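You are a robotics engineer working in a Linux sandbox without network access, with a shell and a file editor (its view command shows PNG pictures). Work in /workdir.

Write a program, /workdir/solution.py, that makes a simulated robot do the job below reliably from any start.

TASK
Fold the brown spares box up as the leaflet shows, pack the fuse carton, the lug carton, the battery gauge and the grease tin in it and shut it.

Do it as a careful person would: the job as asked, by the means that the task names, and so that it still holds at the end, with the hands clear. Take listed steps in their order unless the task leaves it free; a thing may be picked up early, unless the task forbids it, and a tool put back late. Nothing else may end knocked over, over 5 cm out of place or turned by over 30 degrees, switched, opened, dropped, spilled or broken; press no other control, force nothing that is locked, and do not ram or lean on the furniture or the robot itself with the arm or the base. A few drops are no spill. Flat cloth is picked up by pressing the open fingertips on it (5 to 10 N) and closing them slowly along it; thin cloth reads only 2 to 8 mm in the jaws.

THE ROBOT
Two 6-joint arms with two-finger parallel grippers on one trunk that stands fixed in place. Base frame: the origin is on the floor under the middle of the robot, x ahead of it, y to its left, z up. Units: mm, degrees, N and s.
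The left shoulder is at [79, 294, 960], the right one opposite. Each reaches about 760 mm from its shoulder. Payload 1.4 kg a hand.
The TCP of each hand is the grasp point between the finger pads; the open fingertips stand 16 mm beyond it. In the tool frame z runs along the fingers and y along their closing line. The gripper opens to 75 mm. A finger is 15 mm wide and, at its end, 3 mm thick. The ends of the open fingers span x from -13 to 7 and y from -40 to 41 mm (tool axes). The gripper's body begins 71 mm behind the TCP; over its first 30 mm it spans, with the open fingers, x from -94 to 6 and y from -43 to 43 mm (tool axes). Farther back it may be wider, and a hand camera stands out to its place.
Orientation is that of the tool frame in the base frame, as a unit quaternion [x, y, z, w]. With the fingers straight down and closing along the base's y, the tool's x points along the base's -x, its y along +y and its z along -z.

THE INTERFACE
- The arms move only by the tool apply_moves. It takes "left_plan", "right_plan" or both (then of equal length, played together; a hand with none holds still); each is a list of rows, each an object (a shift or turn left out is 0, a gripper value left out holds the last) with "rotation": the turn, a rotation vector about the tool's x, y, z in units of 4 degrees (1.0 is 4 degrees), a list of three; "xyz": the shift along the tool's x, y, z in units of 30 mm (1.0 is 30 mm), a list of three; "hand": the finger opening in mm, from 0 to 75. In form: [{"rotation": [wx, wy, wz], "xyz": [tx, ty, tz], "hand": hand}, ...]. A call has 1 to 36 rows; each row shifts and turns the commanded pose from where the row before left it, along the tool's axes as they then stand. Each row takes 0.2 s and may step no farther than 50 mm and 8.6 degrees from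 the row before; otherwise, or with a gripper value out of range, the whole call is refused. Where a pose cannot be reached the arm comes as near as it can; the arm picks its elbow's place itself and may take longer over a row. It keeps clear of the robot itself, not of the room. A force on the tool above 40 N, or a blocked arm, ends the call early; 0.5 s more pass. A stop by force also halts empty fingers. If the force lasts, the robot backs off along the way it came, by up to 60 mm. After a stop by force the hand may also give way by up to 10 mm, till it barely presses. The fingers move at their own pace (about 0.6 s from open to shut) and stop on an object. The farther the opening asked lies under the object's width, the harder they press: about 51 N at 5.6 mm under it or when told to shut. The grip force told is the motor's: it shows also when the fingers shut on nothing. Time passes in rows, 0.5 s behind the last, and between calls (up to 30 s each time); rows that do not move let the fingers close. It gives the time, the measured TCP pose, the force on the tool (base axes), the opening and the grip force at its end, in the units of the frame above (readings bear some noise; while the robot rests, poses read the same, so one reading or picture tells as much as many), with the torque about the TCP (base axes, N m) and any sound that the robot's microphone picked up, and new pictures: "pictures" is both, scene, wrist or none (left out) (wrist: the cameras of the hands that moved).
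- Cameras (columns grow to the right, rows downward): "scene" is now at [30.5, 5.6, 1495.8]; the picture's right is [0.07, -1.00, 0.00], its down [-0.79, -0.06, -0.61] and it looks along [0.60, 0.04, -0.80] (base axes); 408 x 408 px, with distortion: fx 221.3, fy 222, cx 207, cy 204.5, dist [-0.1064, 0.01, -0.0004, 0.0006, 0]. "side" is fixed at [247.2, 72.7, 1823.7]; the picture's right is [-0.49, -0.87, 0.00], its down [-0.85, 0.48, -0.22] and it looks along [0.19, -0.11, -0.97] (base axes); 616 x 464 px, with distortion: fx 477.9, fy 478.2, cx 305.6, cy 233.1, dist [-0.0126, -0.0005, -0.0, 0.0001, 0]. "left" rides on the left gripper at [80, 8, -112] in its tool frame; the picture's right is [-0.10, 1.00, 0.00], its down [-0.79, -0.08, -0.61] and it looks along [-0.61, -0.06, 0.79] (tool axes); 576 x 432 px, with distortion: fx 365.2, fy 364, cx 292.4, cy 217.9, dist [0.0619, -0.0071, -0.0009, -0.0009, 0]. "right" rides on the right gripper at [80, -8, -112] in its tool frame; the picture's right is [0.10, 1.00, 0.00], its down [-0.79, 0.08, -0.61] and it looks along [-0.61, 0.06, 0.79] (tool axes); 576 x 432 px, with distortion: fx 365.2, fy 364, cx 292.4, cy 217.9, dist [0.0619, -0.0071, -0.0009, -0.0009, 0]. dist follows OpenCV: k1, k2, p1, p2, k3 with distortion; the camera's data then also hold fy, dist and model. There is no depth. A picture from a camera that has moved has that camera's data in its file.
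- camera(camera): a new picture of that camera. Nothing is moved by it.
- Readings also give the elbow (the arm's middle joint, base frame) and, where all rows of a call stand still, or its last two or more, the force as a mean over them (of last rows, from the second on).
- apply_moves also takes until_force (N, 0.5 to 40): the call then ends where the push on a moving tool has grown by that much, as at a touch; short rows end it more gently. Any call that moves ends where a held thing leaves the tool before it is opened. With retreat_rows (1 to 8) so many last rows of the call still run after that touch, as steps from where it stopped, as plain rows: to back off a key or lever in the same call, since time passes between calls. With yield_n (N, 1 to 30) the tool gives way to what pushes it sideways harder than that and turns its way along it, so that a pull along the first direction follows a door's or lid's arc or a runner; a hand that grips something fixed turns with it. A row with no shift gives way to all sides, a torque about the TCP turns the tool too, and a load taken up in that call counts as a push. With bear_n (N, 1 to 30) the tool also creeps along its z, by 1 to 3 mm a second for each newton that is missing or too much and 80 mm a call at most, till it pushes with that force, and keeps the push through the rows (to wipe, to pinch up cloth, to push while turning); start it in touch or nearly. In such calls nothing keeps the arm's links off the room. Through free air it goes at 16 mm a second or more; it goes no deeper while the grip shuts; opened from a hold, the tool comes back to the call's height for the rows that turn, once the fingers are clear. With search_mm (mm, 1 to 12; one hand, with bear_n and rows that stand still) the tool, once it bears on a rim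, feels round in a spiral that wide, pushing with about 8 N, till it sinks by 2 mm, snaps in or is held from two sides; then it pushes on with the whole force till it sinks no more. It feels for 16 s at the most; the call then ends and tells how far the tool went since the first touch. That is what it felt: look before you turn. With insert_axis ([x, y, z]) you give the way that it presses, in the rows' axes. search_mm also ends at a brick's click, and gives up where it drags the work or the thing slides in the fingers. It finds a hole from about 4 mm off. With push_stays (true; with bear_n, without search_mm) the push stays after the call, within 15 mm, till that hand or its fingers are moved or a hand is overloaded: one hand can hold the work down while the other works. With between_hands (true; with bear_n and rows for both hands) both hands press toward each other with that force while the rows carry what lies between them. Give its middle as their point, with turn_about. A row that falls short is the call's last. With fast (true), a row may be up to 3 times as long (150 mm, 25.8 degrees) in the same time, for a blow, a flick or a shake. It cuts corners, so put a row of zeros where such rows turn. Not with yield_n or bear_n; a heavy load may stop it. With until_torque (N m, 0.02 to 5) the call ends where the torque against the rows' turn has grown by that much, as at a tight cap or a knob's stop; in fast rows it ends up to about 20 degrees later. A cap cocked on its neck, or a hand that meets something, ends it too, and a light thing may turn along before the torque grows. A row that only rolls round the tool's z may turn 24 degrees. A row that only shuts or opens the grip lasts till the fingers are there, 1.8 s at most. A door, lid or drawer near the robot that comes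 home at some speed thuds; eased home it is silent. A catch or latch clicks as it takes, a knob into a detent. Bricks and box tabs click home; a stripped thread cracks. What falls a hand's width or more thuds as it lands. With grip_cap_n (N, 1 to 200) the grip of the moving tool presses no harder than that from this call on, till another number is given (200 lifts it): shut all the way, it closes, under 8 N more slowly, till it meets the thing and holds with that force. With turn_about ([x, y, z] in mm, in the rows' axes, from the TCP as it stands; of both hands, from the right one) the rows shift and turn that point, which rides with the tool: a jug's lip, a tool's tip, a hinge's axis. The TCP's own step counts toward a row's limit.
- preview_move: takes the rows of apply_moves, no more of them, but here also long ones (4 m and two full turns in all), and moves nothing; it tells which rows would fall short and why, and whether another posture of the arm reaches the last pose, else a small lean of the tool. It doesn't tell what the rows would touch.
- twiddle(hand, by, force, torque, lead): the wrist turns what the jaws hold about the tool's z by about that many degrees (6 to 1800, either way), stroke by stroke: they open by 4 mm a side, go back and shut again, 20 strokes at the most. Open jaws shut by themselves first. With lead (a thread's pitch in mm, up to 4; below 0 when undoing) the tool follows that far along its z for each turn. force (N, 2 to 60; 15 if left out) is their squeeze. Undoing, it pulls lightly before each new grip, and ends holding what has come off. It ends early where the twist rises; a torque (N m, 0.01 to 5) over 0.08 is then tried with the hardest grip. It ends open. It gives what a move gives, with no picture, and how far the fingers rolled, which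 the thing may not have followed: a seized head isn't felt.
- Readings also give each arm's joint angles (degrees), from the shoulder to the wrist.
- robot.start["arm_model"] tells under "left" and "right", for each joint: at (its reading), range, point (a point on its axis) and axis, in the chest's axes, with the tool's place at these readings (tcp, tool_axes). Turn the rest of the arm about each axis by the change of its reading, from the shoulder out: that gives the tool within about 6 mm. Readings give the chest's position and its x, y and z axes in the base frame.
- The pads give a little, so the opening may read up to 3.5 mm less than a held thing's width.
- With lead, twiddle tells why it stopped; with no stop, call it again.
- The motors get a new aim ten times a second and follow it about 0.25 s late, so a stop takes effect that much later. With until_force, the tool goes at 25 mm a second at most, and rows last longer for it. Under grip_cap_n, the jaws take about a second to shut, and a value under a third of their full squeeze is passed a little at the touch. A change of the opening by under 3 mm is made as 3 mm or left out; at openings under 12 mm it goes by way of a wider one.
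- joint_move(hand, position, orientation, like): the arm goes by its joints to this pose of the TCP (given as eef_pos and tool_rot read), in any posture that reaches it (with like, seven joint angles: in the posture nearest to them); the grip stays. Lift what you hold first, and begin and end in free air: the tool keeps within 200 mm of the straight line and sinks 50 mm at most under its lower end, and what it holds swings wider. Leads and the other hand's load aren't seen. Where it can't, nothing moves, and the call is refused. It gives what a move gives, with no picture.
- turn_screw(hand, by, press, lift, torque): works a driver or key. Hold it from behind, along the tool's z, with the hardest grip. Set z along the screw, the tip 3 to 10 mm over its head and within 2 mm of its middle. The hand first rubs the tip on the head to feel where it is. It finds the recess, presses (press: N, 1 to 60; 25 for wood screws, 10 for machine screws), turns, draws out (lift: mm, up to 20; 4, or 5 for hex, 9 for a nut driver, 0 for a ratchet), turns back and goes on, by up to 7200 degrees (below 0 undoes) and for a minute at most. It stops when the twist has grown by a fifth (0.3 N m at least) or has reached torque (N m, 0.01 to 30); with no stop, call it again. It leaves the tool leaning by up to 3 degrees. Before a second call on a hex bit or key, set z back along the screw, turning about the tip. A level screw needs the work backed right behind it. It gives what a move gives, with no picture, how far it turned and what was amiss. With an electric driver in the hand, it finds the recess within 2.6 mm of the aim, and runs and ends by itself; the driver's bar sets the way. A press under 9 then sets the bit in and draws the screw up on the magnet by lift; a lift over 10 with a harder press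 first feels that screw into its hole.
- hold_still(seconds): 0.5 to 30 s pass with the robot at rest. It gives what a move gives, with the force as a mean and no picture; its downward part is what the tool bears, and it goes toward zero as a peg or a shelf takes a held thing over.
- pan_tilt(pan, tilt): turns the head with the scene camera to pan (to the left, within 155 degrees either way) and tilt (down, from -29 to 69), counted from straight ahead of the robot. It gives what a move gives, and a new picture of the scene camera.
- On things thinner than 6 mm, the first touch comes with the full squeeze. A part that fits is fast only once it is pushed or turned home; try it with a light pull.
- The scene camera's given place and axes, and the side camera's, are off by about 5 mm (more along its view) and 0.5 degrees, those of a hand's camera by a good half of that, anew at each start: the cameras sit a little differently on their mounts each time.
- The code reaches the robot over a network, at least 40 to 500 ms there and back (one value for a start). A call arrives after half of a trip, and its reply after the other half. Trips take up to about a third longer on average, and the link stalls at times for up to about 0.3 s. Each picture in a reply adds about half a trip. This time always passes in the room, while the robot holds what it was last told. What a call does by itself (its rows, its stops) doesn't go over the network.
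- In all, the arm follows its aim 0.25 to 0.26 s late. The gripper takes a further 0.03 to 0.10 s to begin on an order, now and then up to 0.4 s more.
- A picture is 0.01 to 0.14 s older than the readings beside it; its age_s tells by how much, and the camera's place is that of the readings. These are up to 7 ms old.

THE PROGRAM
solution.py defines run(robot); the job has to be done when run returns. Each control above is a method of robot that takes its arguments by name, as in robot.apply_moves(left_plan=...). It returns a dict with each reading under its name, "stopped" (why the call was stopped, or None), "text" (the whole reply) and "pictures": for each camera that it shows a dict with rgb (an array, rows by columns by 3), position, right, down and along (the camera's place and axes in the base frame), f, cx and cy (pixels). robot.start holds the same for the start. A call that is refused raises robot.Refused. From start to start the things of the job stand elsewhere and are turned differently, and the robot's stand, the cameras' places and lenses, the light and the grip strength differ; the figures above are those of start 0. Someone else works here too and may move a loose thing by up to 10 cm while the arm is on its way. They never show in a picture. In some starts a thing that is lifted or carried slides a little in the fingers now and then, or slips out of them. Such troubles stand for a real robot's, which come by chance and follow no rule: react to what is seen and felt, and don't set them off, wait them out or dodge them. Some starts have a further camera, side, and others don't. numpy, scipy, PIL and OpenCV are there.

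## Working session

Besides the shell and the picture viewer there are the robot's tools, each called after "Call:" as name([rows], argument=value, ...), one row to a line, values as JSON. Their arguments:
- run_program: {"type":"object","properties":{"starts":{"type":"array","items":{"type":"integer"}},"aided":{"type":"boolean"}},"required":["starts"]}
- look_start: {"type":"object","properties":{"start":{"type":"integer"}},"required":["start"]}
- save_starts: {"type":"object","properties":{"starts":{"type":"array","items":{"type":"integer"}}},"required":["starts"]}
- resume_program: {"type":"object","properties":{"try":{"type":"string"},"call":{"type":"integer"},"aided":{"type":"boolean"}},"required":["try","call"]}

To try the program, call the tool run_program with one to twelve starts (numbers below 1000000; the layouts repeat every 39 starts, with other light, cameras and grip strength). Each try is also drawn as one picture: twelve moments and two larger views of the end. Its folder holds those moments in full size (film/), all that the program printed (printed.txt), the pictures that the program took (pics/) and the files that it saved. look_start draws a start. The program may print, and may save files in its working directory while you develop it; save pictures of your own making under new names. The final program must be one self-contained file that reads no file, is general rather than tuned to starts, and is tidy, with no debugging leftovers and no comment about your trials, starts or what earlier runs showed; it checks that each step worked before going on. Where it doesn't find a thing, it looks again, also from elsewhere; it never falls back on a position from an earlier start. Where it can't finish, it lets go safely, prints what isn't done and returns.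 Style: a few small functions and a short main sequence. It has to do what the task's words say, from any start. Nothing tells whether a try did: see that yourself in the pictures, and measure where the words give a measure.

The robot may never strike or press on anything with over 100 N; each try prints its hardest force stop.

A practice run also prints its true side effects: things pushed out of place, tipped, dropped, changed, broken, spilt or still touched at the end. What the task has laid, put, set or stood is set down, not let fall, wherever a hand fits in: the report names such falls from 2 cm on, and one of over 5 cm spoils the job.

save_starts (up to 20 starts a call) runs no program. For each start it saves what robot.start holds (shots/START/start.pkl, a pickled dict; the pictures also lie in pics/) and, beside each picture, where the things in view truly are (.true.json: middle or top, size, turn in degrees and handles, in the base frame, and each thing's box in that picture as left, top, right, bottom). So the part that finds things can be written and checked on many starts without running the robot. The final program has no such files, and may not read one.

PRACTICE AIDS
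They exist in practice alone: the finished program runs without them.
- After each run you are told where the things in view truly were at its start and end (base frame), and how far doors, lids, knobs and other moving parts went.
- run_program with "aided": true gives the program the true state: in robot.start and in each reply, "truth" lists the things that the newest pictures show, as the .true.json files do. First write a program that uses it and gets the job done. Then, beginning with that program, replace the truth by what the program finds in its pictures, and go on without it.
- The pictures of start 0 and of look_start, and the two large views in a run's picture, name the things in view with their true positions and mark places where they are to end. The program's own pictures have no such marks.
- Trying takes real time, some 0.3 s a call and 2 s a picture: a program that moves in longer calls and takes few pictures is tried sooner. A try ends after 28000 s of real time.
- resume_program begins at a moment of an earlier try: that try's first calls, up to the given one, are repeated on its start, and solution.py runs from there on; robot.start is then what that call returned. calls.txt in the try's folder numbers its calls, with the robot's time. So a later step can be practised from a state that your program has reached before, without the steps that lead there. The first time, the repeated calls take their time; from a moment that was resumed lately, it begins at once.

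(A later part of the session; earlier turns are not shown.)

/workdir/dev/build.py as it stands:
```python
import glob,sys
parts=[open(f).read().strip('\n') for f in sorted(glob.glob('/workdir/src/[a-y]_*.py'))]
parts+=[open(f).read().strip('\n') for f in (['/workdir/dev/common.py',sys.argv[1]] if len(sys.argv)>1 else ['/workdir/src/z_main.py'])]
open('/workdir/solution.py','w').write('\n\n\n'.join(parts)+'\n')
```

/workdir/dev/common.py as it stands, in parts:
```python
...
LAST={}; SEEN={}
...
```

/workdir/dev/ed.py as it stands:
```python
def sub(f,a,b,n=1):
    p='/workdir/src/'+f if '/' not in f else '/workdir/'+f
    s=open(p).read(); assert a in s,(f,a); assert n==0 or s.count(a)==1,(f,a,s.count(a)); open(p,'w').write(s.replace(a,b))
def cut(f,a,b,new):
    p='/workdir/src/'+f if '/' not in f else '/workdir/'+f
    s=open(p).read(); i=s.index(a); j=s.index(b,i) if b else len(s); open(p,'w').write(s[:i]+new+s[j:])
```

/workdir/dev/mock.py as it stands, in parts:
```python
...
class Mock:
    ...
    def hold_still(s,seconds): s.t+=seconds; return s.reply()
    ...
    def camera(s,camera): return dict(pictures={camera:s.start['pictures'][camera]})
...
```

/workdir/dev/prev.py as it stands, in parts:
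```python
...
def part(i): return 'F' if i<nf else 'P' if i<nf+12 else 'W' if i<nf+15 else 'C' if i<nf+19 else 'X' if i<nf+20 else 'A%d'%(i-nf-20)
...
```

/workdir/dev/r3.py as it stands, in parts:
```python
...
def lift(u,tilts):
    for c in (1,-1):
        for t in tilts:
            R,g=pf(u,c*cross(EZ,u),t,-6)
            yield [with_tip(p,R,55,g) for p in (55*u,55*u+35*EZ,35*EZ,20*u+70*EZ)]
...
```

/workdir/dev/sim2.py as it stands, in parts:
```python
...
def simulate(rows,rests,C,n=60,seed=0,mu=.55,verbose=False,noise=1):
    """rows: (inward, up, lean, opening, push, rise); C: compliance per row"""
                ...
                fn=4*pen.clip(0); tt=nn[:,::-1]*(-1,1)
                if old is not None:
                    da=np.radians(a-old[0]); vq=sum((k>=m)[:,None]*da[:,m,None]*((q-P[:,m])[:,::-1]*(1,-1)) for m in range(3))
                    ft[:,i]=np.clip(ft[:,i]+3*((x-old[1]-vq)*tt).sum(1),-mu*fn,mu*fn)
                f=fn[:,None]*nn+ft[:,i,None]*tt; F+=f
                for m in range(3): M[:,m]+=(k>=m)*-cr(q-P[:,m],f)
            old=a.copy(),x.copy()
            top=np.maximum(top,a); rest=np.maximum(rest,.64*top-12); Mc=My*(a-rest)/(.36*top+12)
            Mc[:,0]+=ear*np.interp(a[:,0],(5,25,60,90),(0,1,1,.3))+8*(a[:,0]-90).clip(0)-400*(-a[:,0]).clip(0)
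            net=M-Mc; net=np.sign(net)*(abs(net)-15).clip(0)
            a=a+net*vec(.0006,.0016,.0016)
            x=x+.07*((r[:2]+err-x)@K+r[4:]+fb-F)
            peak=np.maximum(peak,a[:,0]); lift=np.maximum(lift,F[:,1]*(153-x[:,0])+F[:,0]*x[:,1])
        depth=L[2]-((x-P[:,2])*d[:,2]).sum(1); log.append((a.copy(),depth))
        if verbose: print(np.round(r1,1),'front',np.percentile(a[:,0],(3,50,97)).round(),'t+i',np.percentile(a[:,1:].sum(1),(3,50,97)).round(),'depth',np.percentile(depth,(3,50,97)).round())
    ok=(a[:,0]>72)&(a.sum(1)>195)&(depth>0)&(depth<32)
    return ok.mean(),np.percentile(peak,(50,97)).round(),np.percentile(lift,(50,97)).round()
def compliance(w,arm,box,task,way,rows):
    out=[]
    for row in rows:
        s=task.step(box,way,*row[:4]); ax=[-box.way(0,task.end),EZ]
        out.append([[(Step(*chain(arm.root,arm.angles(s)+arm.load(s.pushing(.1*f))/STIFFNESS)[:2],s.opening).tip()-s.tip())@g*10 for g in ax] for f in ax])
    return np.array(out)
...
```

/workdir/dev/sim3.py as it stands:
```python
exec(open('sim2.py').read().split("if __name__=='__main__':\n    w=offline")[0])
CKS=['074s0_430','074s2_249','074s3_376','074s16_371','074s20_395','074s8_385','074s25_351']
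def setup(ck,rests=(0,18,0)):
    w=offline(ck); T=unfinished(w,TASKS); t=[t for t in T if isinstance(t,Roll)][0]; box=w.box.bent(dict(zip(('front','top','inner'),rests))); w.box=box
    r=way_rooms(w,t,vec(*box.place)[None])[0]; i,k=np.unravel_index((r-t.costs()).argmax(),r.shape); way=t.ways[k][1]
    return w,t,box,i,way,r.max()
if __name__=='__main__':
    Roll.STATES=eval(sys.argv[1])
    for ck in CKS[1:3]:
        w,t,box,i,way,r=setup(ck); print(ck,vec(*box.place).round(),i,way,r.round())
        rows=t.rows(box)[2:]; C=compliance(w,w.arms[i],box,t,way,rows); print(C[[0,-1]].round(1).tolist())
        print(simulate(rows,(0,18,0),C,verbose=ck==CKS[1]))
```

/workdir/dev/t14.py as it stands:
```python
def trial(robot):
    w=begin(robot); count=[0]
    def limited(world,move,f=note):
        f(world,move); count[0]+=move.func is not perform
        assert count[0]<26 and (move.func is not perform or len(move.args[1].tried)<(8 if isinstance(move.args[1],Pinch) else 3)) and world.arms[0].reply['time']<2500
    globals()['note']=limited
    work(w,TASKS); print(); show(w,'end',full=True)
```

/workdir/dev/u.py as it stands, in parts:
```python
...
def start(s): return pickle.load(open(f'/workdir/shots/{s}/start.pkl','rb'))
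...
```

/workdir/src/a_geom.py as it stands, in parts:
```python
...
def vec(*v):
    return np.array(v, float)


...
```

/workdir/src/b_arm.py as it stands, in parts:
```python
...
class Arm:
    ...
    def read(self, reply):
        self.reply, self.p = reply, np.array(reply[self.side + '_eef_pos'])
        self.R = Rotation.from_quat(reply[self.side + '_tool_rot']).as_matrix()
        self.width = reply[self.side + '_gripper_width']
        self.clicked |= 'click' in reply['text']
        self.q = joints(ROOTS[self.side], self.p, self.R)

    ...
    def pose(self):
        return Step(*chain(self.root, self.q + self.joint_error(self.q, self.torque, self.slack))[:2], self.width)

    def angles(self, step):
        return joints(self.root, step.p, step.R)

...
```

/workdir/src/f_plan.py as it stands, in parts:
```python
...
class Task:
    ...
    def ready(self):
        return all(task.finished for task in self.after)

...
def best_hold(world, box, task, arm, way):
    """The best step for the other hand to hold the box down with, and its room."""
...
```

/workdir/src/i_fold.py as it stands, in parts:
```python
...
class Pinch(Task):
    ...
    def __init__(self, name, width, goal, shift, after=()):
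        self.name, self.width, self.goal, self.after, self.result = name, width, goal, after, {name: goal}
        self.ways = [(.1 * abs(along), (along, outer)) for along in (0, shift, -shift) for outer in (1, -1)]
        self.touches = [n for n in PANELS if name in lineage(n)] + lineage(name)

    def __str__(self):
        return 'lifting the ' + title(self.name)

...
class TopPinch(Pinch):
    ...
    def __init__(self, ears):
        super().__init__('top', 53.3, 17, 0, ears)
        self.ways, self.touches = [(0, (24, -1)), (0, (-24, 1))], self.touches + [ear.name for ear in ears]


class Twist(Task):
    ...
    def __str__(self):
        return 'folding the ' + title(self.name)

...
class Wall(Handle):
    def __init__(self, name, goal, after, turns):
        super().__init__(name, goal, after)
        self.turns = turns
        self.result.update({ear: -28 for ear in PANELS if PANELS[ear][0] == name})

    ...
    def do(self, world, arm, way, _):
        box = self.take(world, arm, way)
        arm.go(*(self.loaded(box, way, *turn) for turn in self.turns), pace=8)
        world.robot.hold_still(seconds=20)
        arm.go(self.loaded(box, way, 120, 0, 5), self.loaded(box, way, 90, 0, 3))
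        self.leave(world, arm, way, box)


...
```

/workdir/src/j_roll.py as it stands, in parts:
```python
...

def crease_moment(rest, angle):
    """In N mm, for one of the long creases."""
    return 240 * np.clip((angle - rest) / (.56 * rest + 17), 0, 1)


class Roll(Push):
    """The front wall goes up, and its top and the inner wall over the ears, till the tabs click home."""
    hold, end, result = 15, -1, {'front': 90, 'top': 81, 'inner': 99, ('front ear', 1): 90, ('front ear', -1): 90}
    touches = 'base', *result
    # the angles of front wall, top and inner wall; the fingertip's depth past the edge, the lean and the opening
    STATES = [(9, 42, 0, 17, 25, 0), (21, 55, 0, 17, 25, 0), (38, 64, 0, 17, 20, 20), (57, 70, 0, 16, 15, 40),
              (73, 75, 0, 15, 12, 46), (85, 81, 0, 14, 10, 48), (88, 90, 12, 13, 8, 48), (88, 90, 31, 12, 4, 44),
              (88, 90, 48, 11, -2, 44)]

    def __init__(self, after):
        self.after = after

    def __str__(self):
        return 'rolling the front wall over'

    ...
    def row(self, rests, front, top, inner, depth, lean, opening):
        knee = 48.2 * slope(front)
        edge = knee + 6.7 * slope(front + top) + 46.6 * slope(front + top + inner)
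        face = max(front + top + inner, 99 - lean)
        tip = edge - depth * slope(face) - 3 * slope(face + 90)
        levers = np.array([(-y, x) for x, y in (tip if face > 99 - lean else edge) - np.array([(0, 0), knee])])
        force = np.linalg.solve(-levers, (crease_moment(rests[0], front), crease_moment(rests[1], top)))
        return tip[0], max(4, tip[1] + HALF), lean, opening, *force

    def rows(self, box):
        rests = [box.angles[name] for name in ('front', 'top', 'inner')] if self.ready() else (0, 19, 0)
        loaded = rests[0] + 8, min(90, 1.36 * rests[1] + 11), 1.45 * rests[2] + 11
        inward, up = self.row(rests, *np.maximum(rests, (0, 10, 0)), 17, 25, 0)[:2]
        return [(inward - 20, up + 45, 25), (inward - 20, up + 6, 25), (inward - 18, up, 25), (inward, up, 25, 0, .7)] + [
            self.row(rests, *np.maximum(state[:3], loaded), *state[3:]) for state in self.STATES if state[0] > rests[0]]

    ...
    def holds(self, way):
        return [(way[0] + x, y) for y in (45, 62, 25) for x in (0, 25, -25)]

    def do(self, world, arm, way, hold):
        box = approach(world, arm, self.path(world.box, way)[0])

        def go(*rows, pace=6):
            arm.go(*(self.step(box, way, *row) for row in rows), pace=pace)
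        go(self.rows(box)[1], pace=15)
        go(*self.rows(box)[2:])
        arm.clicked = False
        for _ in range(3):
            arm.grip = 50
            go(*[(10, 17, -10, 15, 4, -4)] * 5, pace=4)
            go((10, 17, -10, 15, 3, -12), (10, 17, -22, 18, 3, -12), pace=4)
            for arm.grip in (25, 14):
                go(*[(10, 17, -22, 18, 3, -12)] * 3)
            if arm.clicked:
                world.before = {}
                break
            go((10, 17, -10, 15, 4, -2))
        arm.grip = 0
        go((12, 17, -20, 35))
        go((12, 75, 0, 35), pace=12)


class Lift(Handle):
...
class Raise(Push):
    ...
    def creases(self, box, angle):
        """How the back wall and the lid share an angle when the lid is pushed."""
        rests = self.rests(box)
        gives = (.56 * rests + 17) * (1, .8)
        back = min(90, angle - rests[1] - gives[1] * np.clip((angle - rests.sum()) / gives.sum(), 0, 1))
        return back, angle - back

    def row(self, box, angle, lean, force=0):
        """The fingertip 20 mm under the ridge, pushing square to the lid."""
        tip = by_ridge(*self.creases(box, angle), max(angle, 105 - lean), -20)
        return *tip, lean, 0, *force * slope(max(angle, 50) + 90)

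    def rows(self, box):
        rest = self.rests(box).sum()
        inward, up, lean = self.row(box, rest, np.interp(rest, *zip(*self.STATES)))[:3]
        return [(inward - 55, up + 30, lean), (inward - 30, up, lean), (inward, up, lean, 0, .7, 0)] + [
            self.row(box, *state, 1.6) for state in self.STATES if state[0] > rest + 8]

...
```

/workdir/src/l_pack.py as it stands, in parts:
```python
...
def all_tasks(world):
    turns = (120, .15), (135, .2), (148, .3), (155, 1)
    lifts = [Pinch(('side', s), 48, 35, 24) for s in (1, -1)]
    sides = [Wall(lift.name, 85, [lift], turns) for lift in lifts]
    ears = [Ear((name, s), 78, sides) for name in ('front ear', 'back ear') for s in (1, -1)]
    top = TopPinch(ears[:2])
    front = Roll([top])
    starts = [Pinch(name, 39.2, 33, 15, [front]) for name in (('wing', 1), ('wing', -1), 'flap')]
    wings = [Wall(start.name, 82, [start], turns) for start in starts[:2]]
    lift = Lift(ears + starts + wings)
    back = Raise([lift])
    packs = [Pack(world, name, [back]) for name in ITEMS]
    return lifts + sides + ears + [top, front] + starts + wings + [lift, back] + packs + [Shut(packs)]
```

```bash
cd /workdir
cd dev && python3 - <<'EOF'
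from ed import *
f='j_roll.py'
cut(f,"def crease_moment(rest, angle):","class Roll(Push):",'''def springy(rest):
    """By how many degrees a crease gives before it takes a new set."""
    return .56 * rest + 17


def crease_moment(rest, angle):
    """In N mm, for one of the long creases."""
    return 240 * np.clip((angle - rest) / springy(rest), 0, 1)


''')
cut(f,"    STATES = [(9, 42","    def __init__(self, after):\n        self.after = after\n\n    def __str__(self):\n        return 'rolling",'''    STATES = [(12, 0, 0, 17, 25, 0), (30, 0, 0, 17, 25, 0), (50, 0, 0, 16, 22, 10), (70, 0, 0, 15, 18, 30),
              (86, 0, 0, 14, 14, 44), (90, 42, 10, 13, 12, 48), (90, 55, 13, 13, 10, 48), (90, 69, 16, 13, 10, 48),
              (89, 84, 18, 13, 8, 48), (88, 90, 31, 12, 4, 44), (88, 90, 48, 11, -2, 44)]

''')
sub(f,"(crease_moment(rests[0], front), crease_moment(rests[1], top))","(crease_moment(rests[0], front) + 40, crease_moment(rests[1], top))")
cut(f,"        rests = [box.angles[name] for name in ('front', 'top', 'inner')]","        inward, up = self.row(rests",'''        rests = vec(*(box.angles[name] for name in ('front', 'top', 'inner'))) if self.ready() else vec(0, 19, 0)
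        loaded = np.minimum(rests + springy(rests) * (.2, .5, .4), 90)
''')
sub(f,"for y in (45, 62, 25) for x","for y in (25, 45) for x")
sub(f,"gives = (.56 * rests + 17) * (1, .8)","gives = springy(rests) * (1, .8)")
sub(f,"""            if arm.clicked:
                world.before = {}
                break
""","""            if arm.clicked:
                break
""")
sub(f,"""        go((12, 75, 0, 35), pace=12)
""","""        go((12, 75, 0, 35), pace=12)
        world.before = {} if arm.clicked else {'front': 51, 'top': 48, 'inner': 15}
""")
sub(f,"""        go(*self.rows(box)[2:])
""","""        for part in np.split(np.arange(2, len(self.rows(box))), (5, 8, 11)):
            if len(part):
                go(*[self.rows(box)[k] for k in part]); rprobe(world, arm, box, way, self.rows(box)[part[-1]])
""")
f='i_fold.py'
sub(f,"""    def __init__(self, name, goal, after, turns):
        super().__init__(name, goal, after)
        self.turns = turns
""","""    def __init__(self, name, goal, after, moment, seconds):
        super().__init__(name, goal, after)
        self.turns, self.seconds = ((120, .15), (135, .2), (148, .3), (155, moment)), seconds
""")
sub(f,"world.robot.hold_still(seconds=20)","world.robot.hold_still(seconds=self.seconds)")
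f='l_pack.py'
sub(f,"    turns = (120, .15), (135, .2), (148, .3), (155, 1)\n","")
sub(f,"Wall(lift.name, 85, [lift], turns)","Wall(lift.name, 82, [lift], .8, 2)")
sub(f,"Wall(start.name, 82, [start], turns)","Wall(start.name, 82, [start], 1, 20)")
EOF
cat >> common.py <<'EOF'
def rprobe(world,arm,box,way,row):
    robot=world.robot; robot.camera(camera='side' if world.side else 'scene'); T=LAST
    tip=(arm.pose().tip(-way[1])-box.t)@box.R; p=vec(tip[1]+76.5,tip[2])
    print(' <%d,%d|%s>'%(*(p-row[:2]).round(),','.join('%.0f%s'%(T[k]['now'],'?'*(k not in robot.fresh)) for k in ('front wall','wall top','inner wall'))),end='')
EOF
cat > /tmp/a.py <<'EOF'
EOF
cat > x.py <<'EOF'
exec(open('sim3.py').read().split("if __name__=='__main__':\n    Roll")[0])
for ck,rests in (('074s2_249',(0,17,0)),('074s2_249',(51,48,8)),('074s3_376',(0,17,0))):
    w,t,box,i,way,r=setup(ck,rests); rows=t.rows(box)[2:]; C=compliance(w,w.arms[i],box,t,way,rows); print(r,best_hold(w,box,t,w.arms[i],way)[1])
    print(simulate(rows,rests,C,verbose=ck[4]=='2'))
EOF
sed -i 's/+8\*(a\[:,0\]-90).clip(0)/+150*(a[:,0]-90).clip(0)/' sim2.py; OMP_NUM_THREADS=1 python3 x.py
```

```text
30.0 13.942833661033841
[-97.4   4.   25.    0.    0.7   0. ] front [-0.  0.  2.] t+i [13. 18. 23.] depth [ 1.  5. 10.]
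[-80.8  34.1  25.    0.    1.6   1.5] front [ 7.  9. 11.] t+i [30. 34. 40.] depth [ 5. 10. 15.]
[-61.4  57.2  25.    0.    1.    3.2] front [16. 19. 22.] t+i [42. 45. 50.] depth [ 6. 10. 14.]
[-36.7  75.4  22.   10.    3.    1.6] front [28. 36. 41.] t+i [46. 50. 56.] depth [ 6. 10. 15.]
[-8.9 84.5 18.  30.   3.3  0.6] front [46. 57. 63.] t+i [45. 51. 59.] depth [ 6. 11. 15.]
[14.9 84.5 14.  44.   3.3 -0.2] front [66. 75. 83.] t+i [43. 50. 59.] depth [ 5. 10. 15.]
[29.1 77.7 12.  48.   1.1 -6.7] front [70. 83. 90.] t+i [49. 60. 76.] depth [ 8. 13. 18.]
[35.5 68.9 10.  48.   0.8 -6.3] front [66. 88. 91.] t+i [59. 67. 96.] depth [ 8. 13. 19.]
[39.5 58.  10.  48.   0.8 -5.9] front [65. 90. 91.] t+i [ 76.  81. 111.] depth [ 8. 13. 18.]
[39.4 47.   8.  48.   0.9 -6. ] front [65. 90. 91.] t+i [ 91.  97. 124.] depth [ 6. 13. 18.]
[36.7 35.8  4.  44.   1.1 -6.6] front [58. 90. 91.] t+i [104. 112. 132.] depth [ 2. 10. 20.]
[31.9 26.4 -2.  44.   1.1 -7.9] front [54. 88. 90.] t+i [ 85. 123. 130.] depth [ 0.  7. 31.]
(np.float64(0.6), array([90., 91.]), array([630., 741.]))
30.0 13.942833661033841
[-23.5  74.8  25.    0.    0.7   0. ] front [45. 49. 52.] t+i [54. 59. 62.] depth [10. 16. 21.]
[16.4 66.4 18.  30.   1.5 -2.8] front [58. 64. 70.] t+i [83. 88. 93.] depth [12. 18. 23.]
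[34.7 59.5 14.  44.   2.3 -2.5] front [76. 81. 87.] t+i [83. 89. 95.] depth [ 4. 13. 21.]
[39.7 57.  12.  48.   2.6 -2.5] front [56. 84. 90.] t+i [61. 88. 95.] depth [-7.  4. 13.]
[39.7 57.  10.  48.   2.6 -2.5] front [48. 83. 90.] t+i [58. 87. 95.] depth [-2.  4. 12.]
[39.7 57.  10.  48.   2.6 -2.5] front [45. 83. 90.] t+i [58. 87. 95.] depth [-1.  5. 13.]
[39.4 47.   8.  48.   1.  -5. ] front [44. 82. 90.] t+i [ 58. 100. 109.] depth [ 2. 11. 32.]
[36.7 35.8  4.  44.   0.3 -6.1] front [44. 82. 90.] t+i [ 58. 114. 124.] depth [ 2. 11. 48.]
[31.9 26.4 -2.  44.   0.4 -7.1] front [44. 82. 90.] t+i [ 58. 126. 138.] depth [ 2.  9. 60.]
(np.float64(0.6), array([84., 90.]), array([33., 37.]))
29.161504596306656 22.43666651071942
(np.float64(0.5666666666666667), array([90., 91.]), array([614., 718.]))
```

```bash
cd /workdir/dev && python3 - <<'EOF'
from ed import *
f='j_roll.py'
sub(f,"        force = np.linalg.solve(-levers, (crease_moment(rests[0], front) + 40, crease_moment(rests[1], top)))\n","""        against_ears = np.interp(top + inner, (85, 120), (40, 0))
        force = np.linalg.solve(-levers, (crease_moment(rests[0], front) + against_ears, crease_moment(rests[1], top)))
""")
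sub(f,"springy(rests) * (.2, .5, .4), 90)","springy(rests) * (.3 + rests[1] / 90) * vec(.4, 1, .8), 90)")
EOF
OMP_NUM_THREADS=1 python3 x.py; cd ..; python3 dev/build.py dev/t14.py
```

```text
30.0 13.942833661033841
[-97.4   4.   25.    0.    0.7   0. ] front [-0.  0.  2.] t+i [13. 18. 23.] depth [ 1.  5. 10.]
[-81.1  33.8  25.    0.    1.5   1.6] front [ 7.  9. 11.] t+i [29. 34. 40.] depth [ 5. 10. 15.]
[-61.8  57.   25.    0.    0.9   3.4] front [16. 19. 22.] t+i [41. 45. 50.] depth [ 5.  9. 14.]
[-37.   75.4  22.   10.    2.9   1.8] front [28. 36. 41.] t+i [45. 50. 56.] depth [ 6. 10. 15.]
[-9.2 84.5 18.  30.   3.3  0.9] front [46. 57. 63.] t+i [45. 51. 59.] depth [ 6. 10. 15.]
[14.6 84.7 14.  44.   3.4  0.1] front [66. 75. 83.] t+i [43. 50. 59.] depth [ 4. 10. 14.]
[29.1 77.7 12.  48.   1.1 -6.7] front [70. 83. 90.] t+i [49. 60. 76.] depth [ 7. 13. 18.]
[35.5 68.9 10.  48.   0.8 -6.3] front [66. 86. 91.] t+i [59. 68. 96.] depth [ 7. 13. 18.]
[39.5 58.  10.  48.   0.8 -5.9] front [65. 90. 91.] t+i [ 76.  81. 111.] depth [ 7. 12. 18.]
[39.4 47.   8.  48.   0.5 -6. ] front [64. 90. 91.] t+i [ 91.  97. 125.] depth [ 6. 12. 18.]
[36.7 35.8  4.  44.   0.2 -6.3] front [56. 90. 91.] t+i [106. 112. 136.] depth [ 3. 11. 16.]
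[31.9 26.4 -2.  44.   0.3 -7.3] front [50. 88. 90.] t+i [102. 126. 146.] depth [ 0.  7. 28.]
(np.float64(0.7), array([90., 91.]), array([632., 743.]))
30.0 13.942833661033841
[-23.5  74.8  25.    0.    0.7   0. ] front [45. 49. 52.] t+i [54. 59. 62.] depth [10. 16. 21.]
[21.  54.4 18.  30.   0.1 -5.3] front [55. 63. 68.] t+i [101. 108. 115.] depth [14. 21. 29.]
[35.7 46.3 14.  44.   0.3 -5.1] front [74. 82. 90.] t+i [103. 110. 118.] depth [13. 20. 25.]
[39.7 43.4 12.  48.   0.4 -5.1] front [80. 88. 91.] t+i [103. 109. 118.] depth [ 8. 15. 23.]
[39.7 43.4 10.  48.   0.4 -5.1] front [80. 88. 91.] t+i [103. 109. 118.] depth [ 7. 15. 23.]
[39.7 43.4 10.  48.   0.4 -5.1] front [80. 88. 91.] t+i [103. 109. 118.] depth [ 7. 15. 23.]
[39.  44.1  8.  48.   0.4 -5.1] front [80. 88. 91.] t+i [103. 108. 117.] depth [ 7. 15. 23.]
[36.7 35.8  4.  44.  -0.5 -5.8] front [81. 89. 91.] t+i [111. 116. 125.] depth [ 8. 15. 23.]
[31.9 26.4 -2.  44.  -0.5 -6.5] front [80. 90. 90.] t+i [123. 128. 139.] depth [ 4. 11. 18.]
(np.float64(1.0), array([90., 91.]), array([33., 37.]))
29.161504596306656 22.43666651071942
(np.float64(0.6833333333333333), array([90., 91.]), array([618., 723.]))
```

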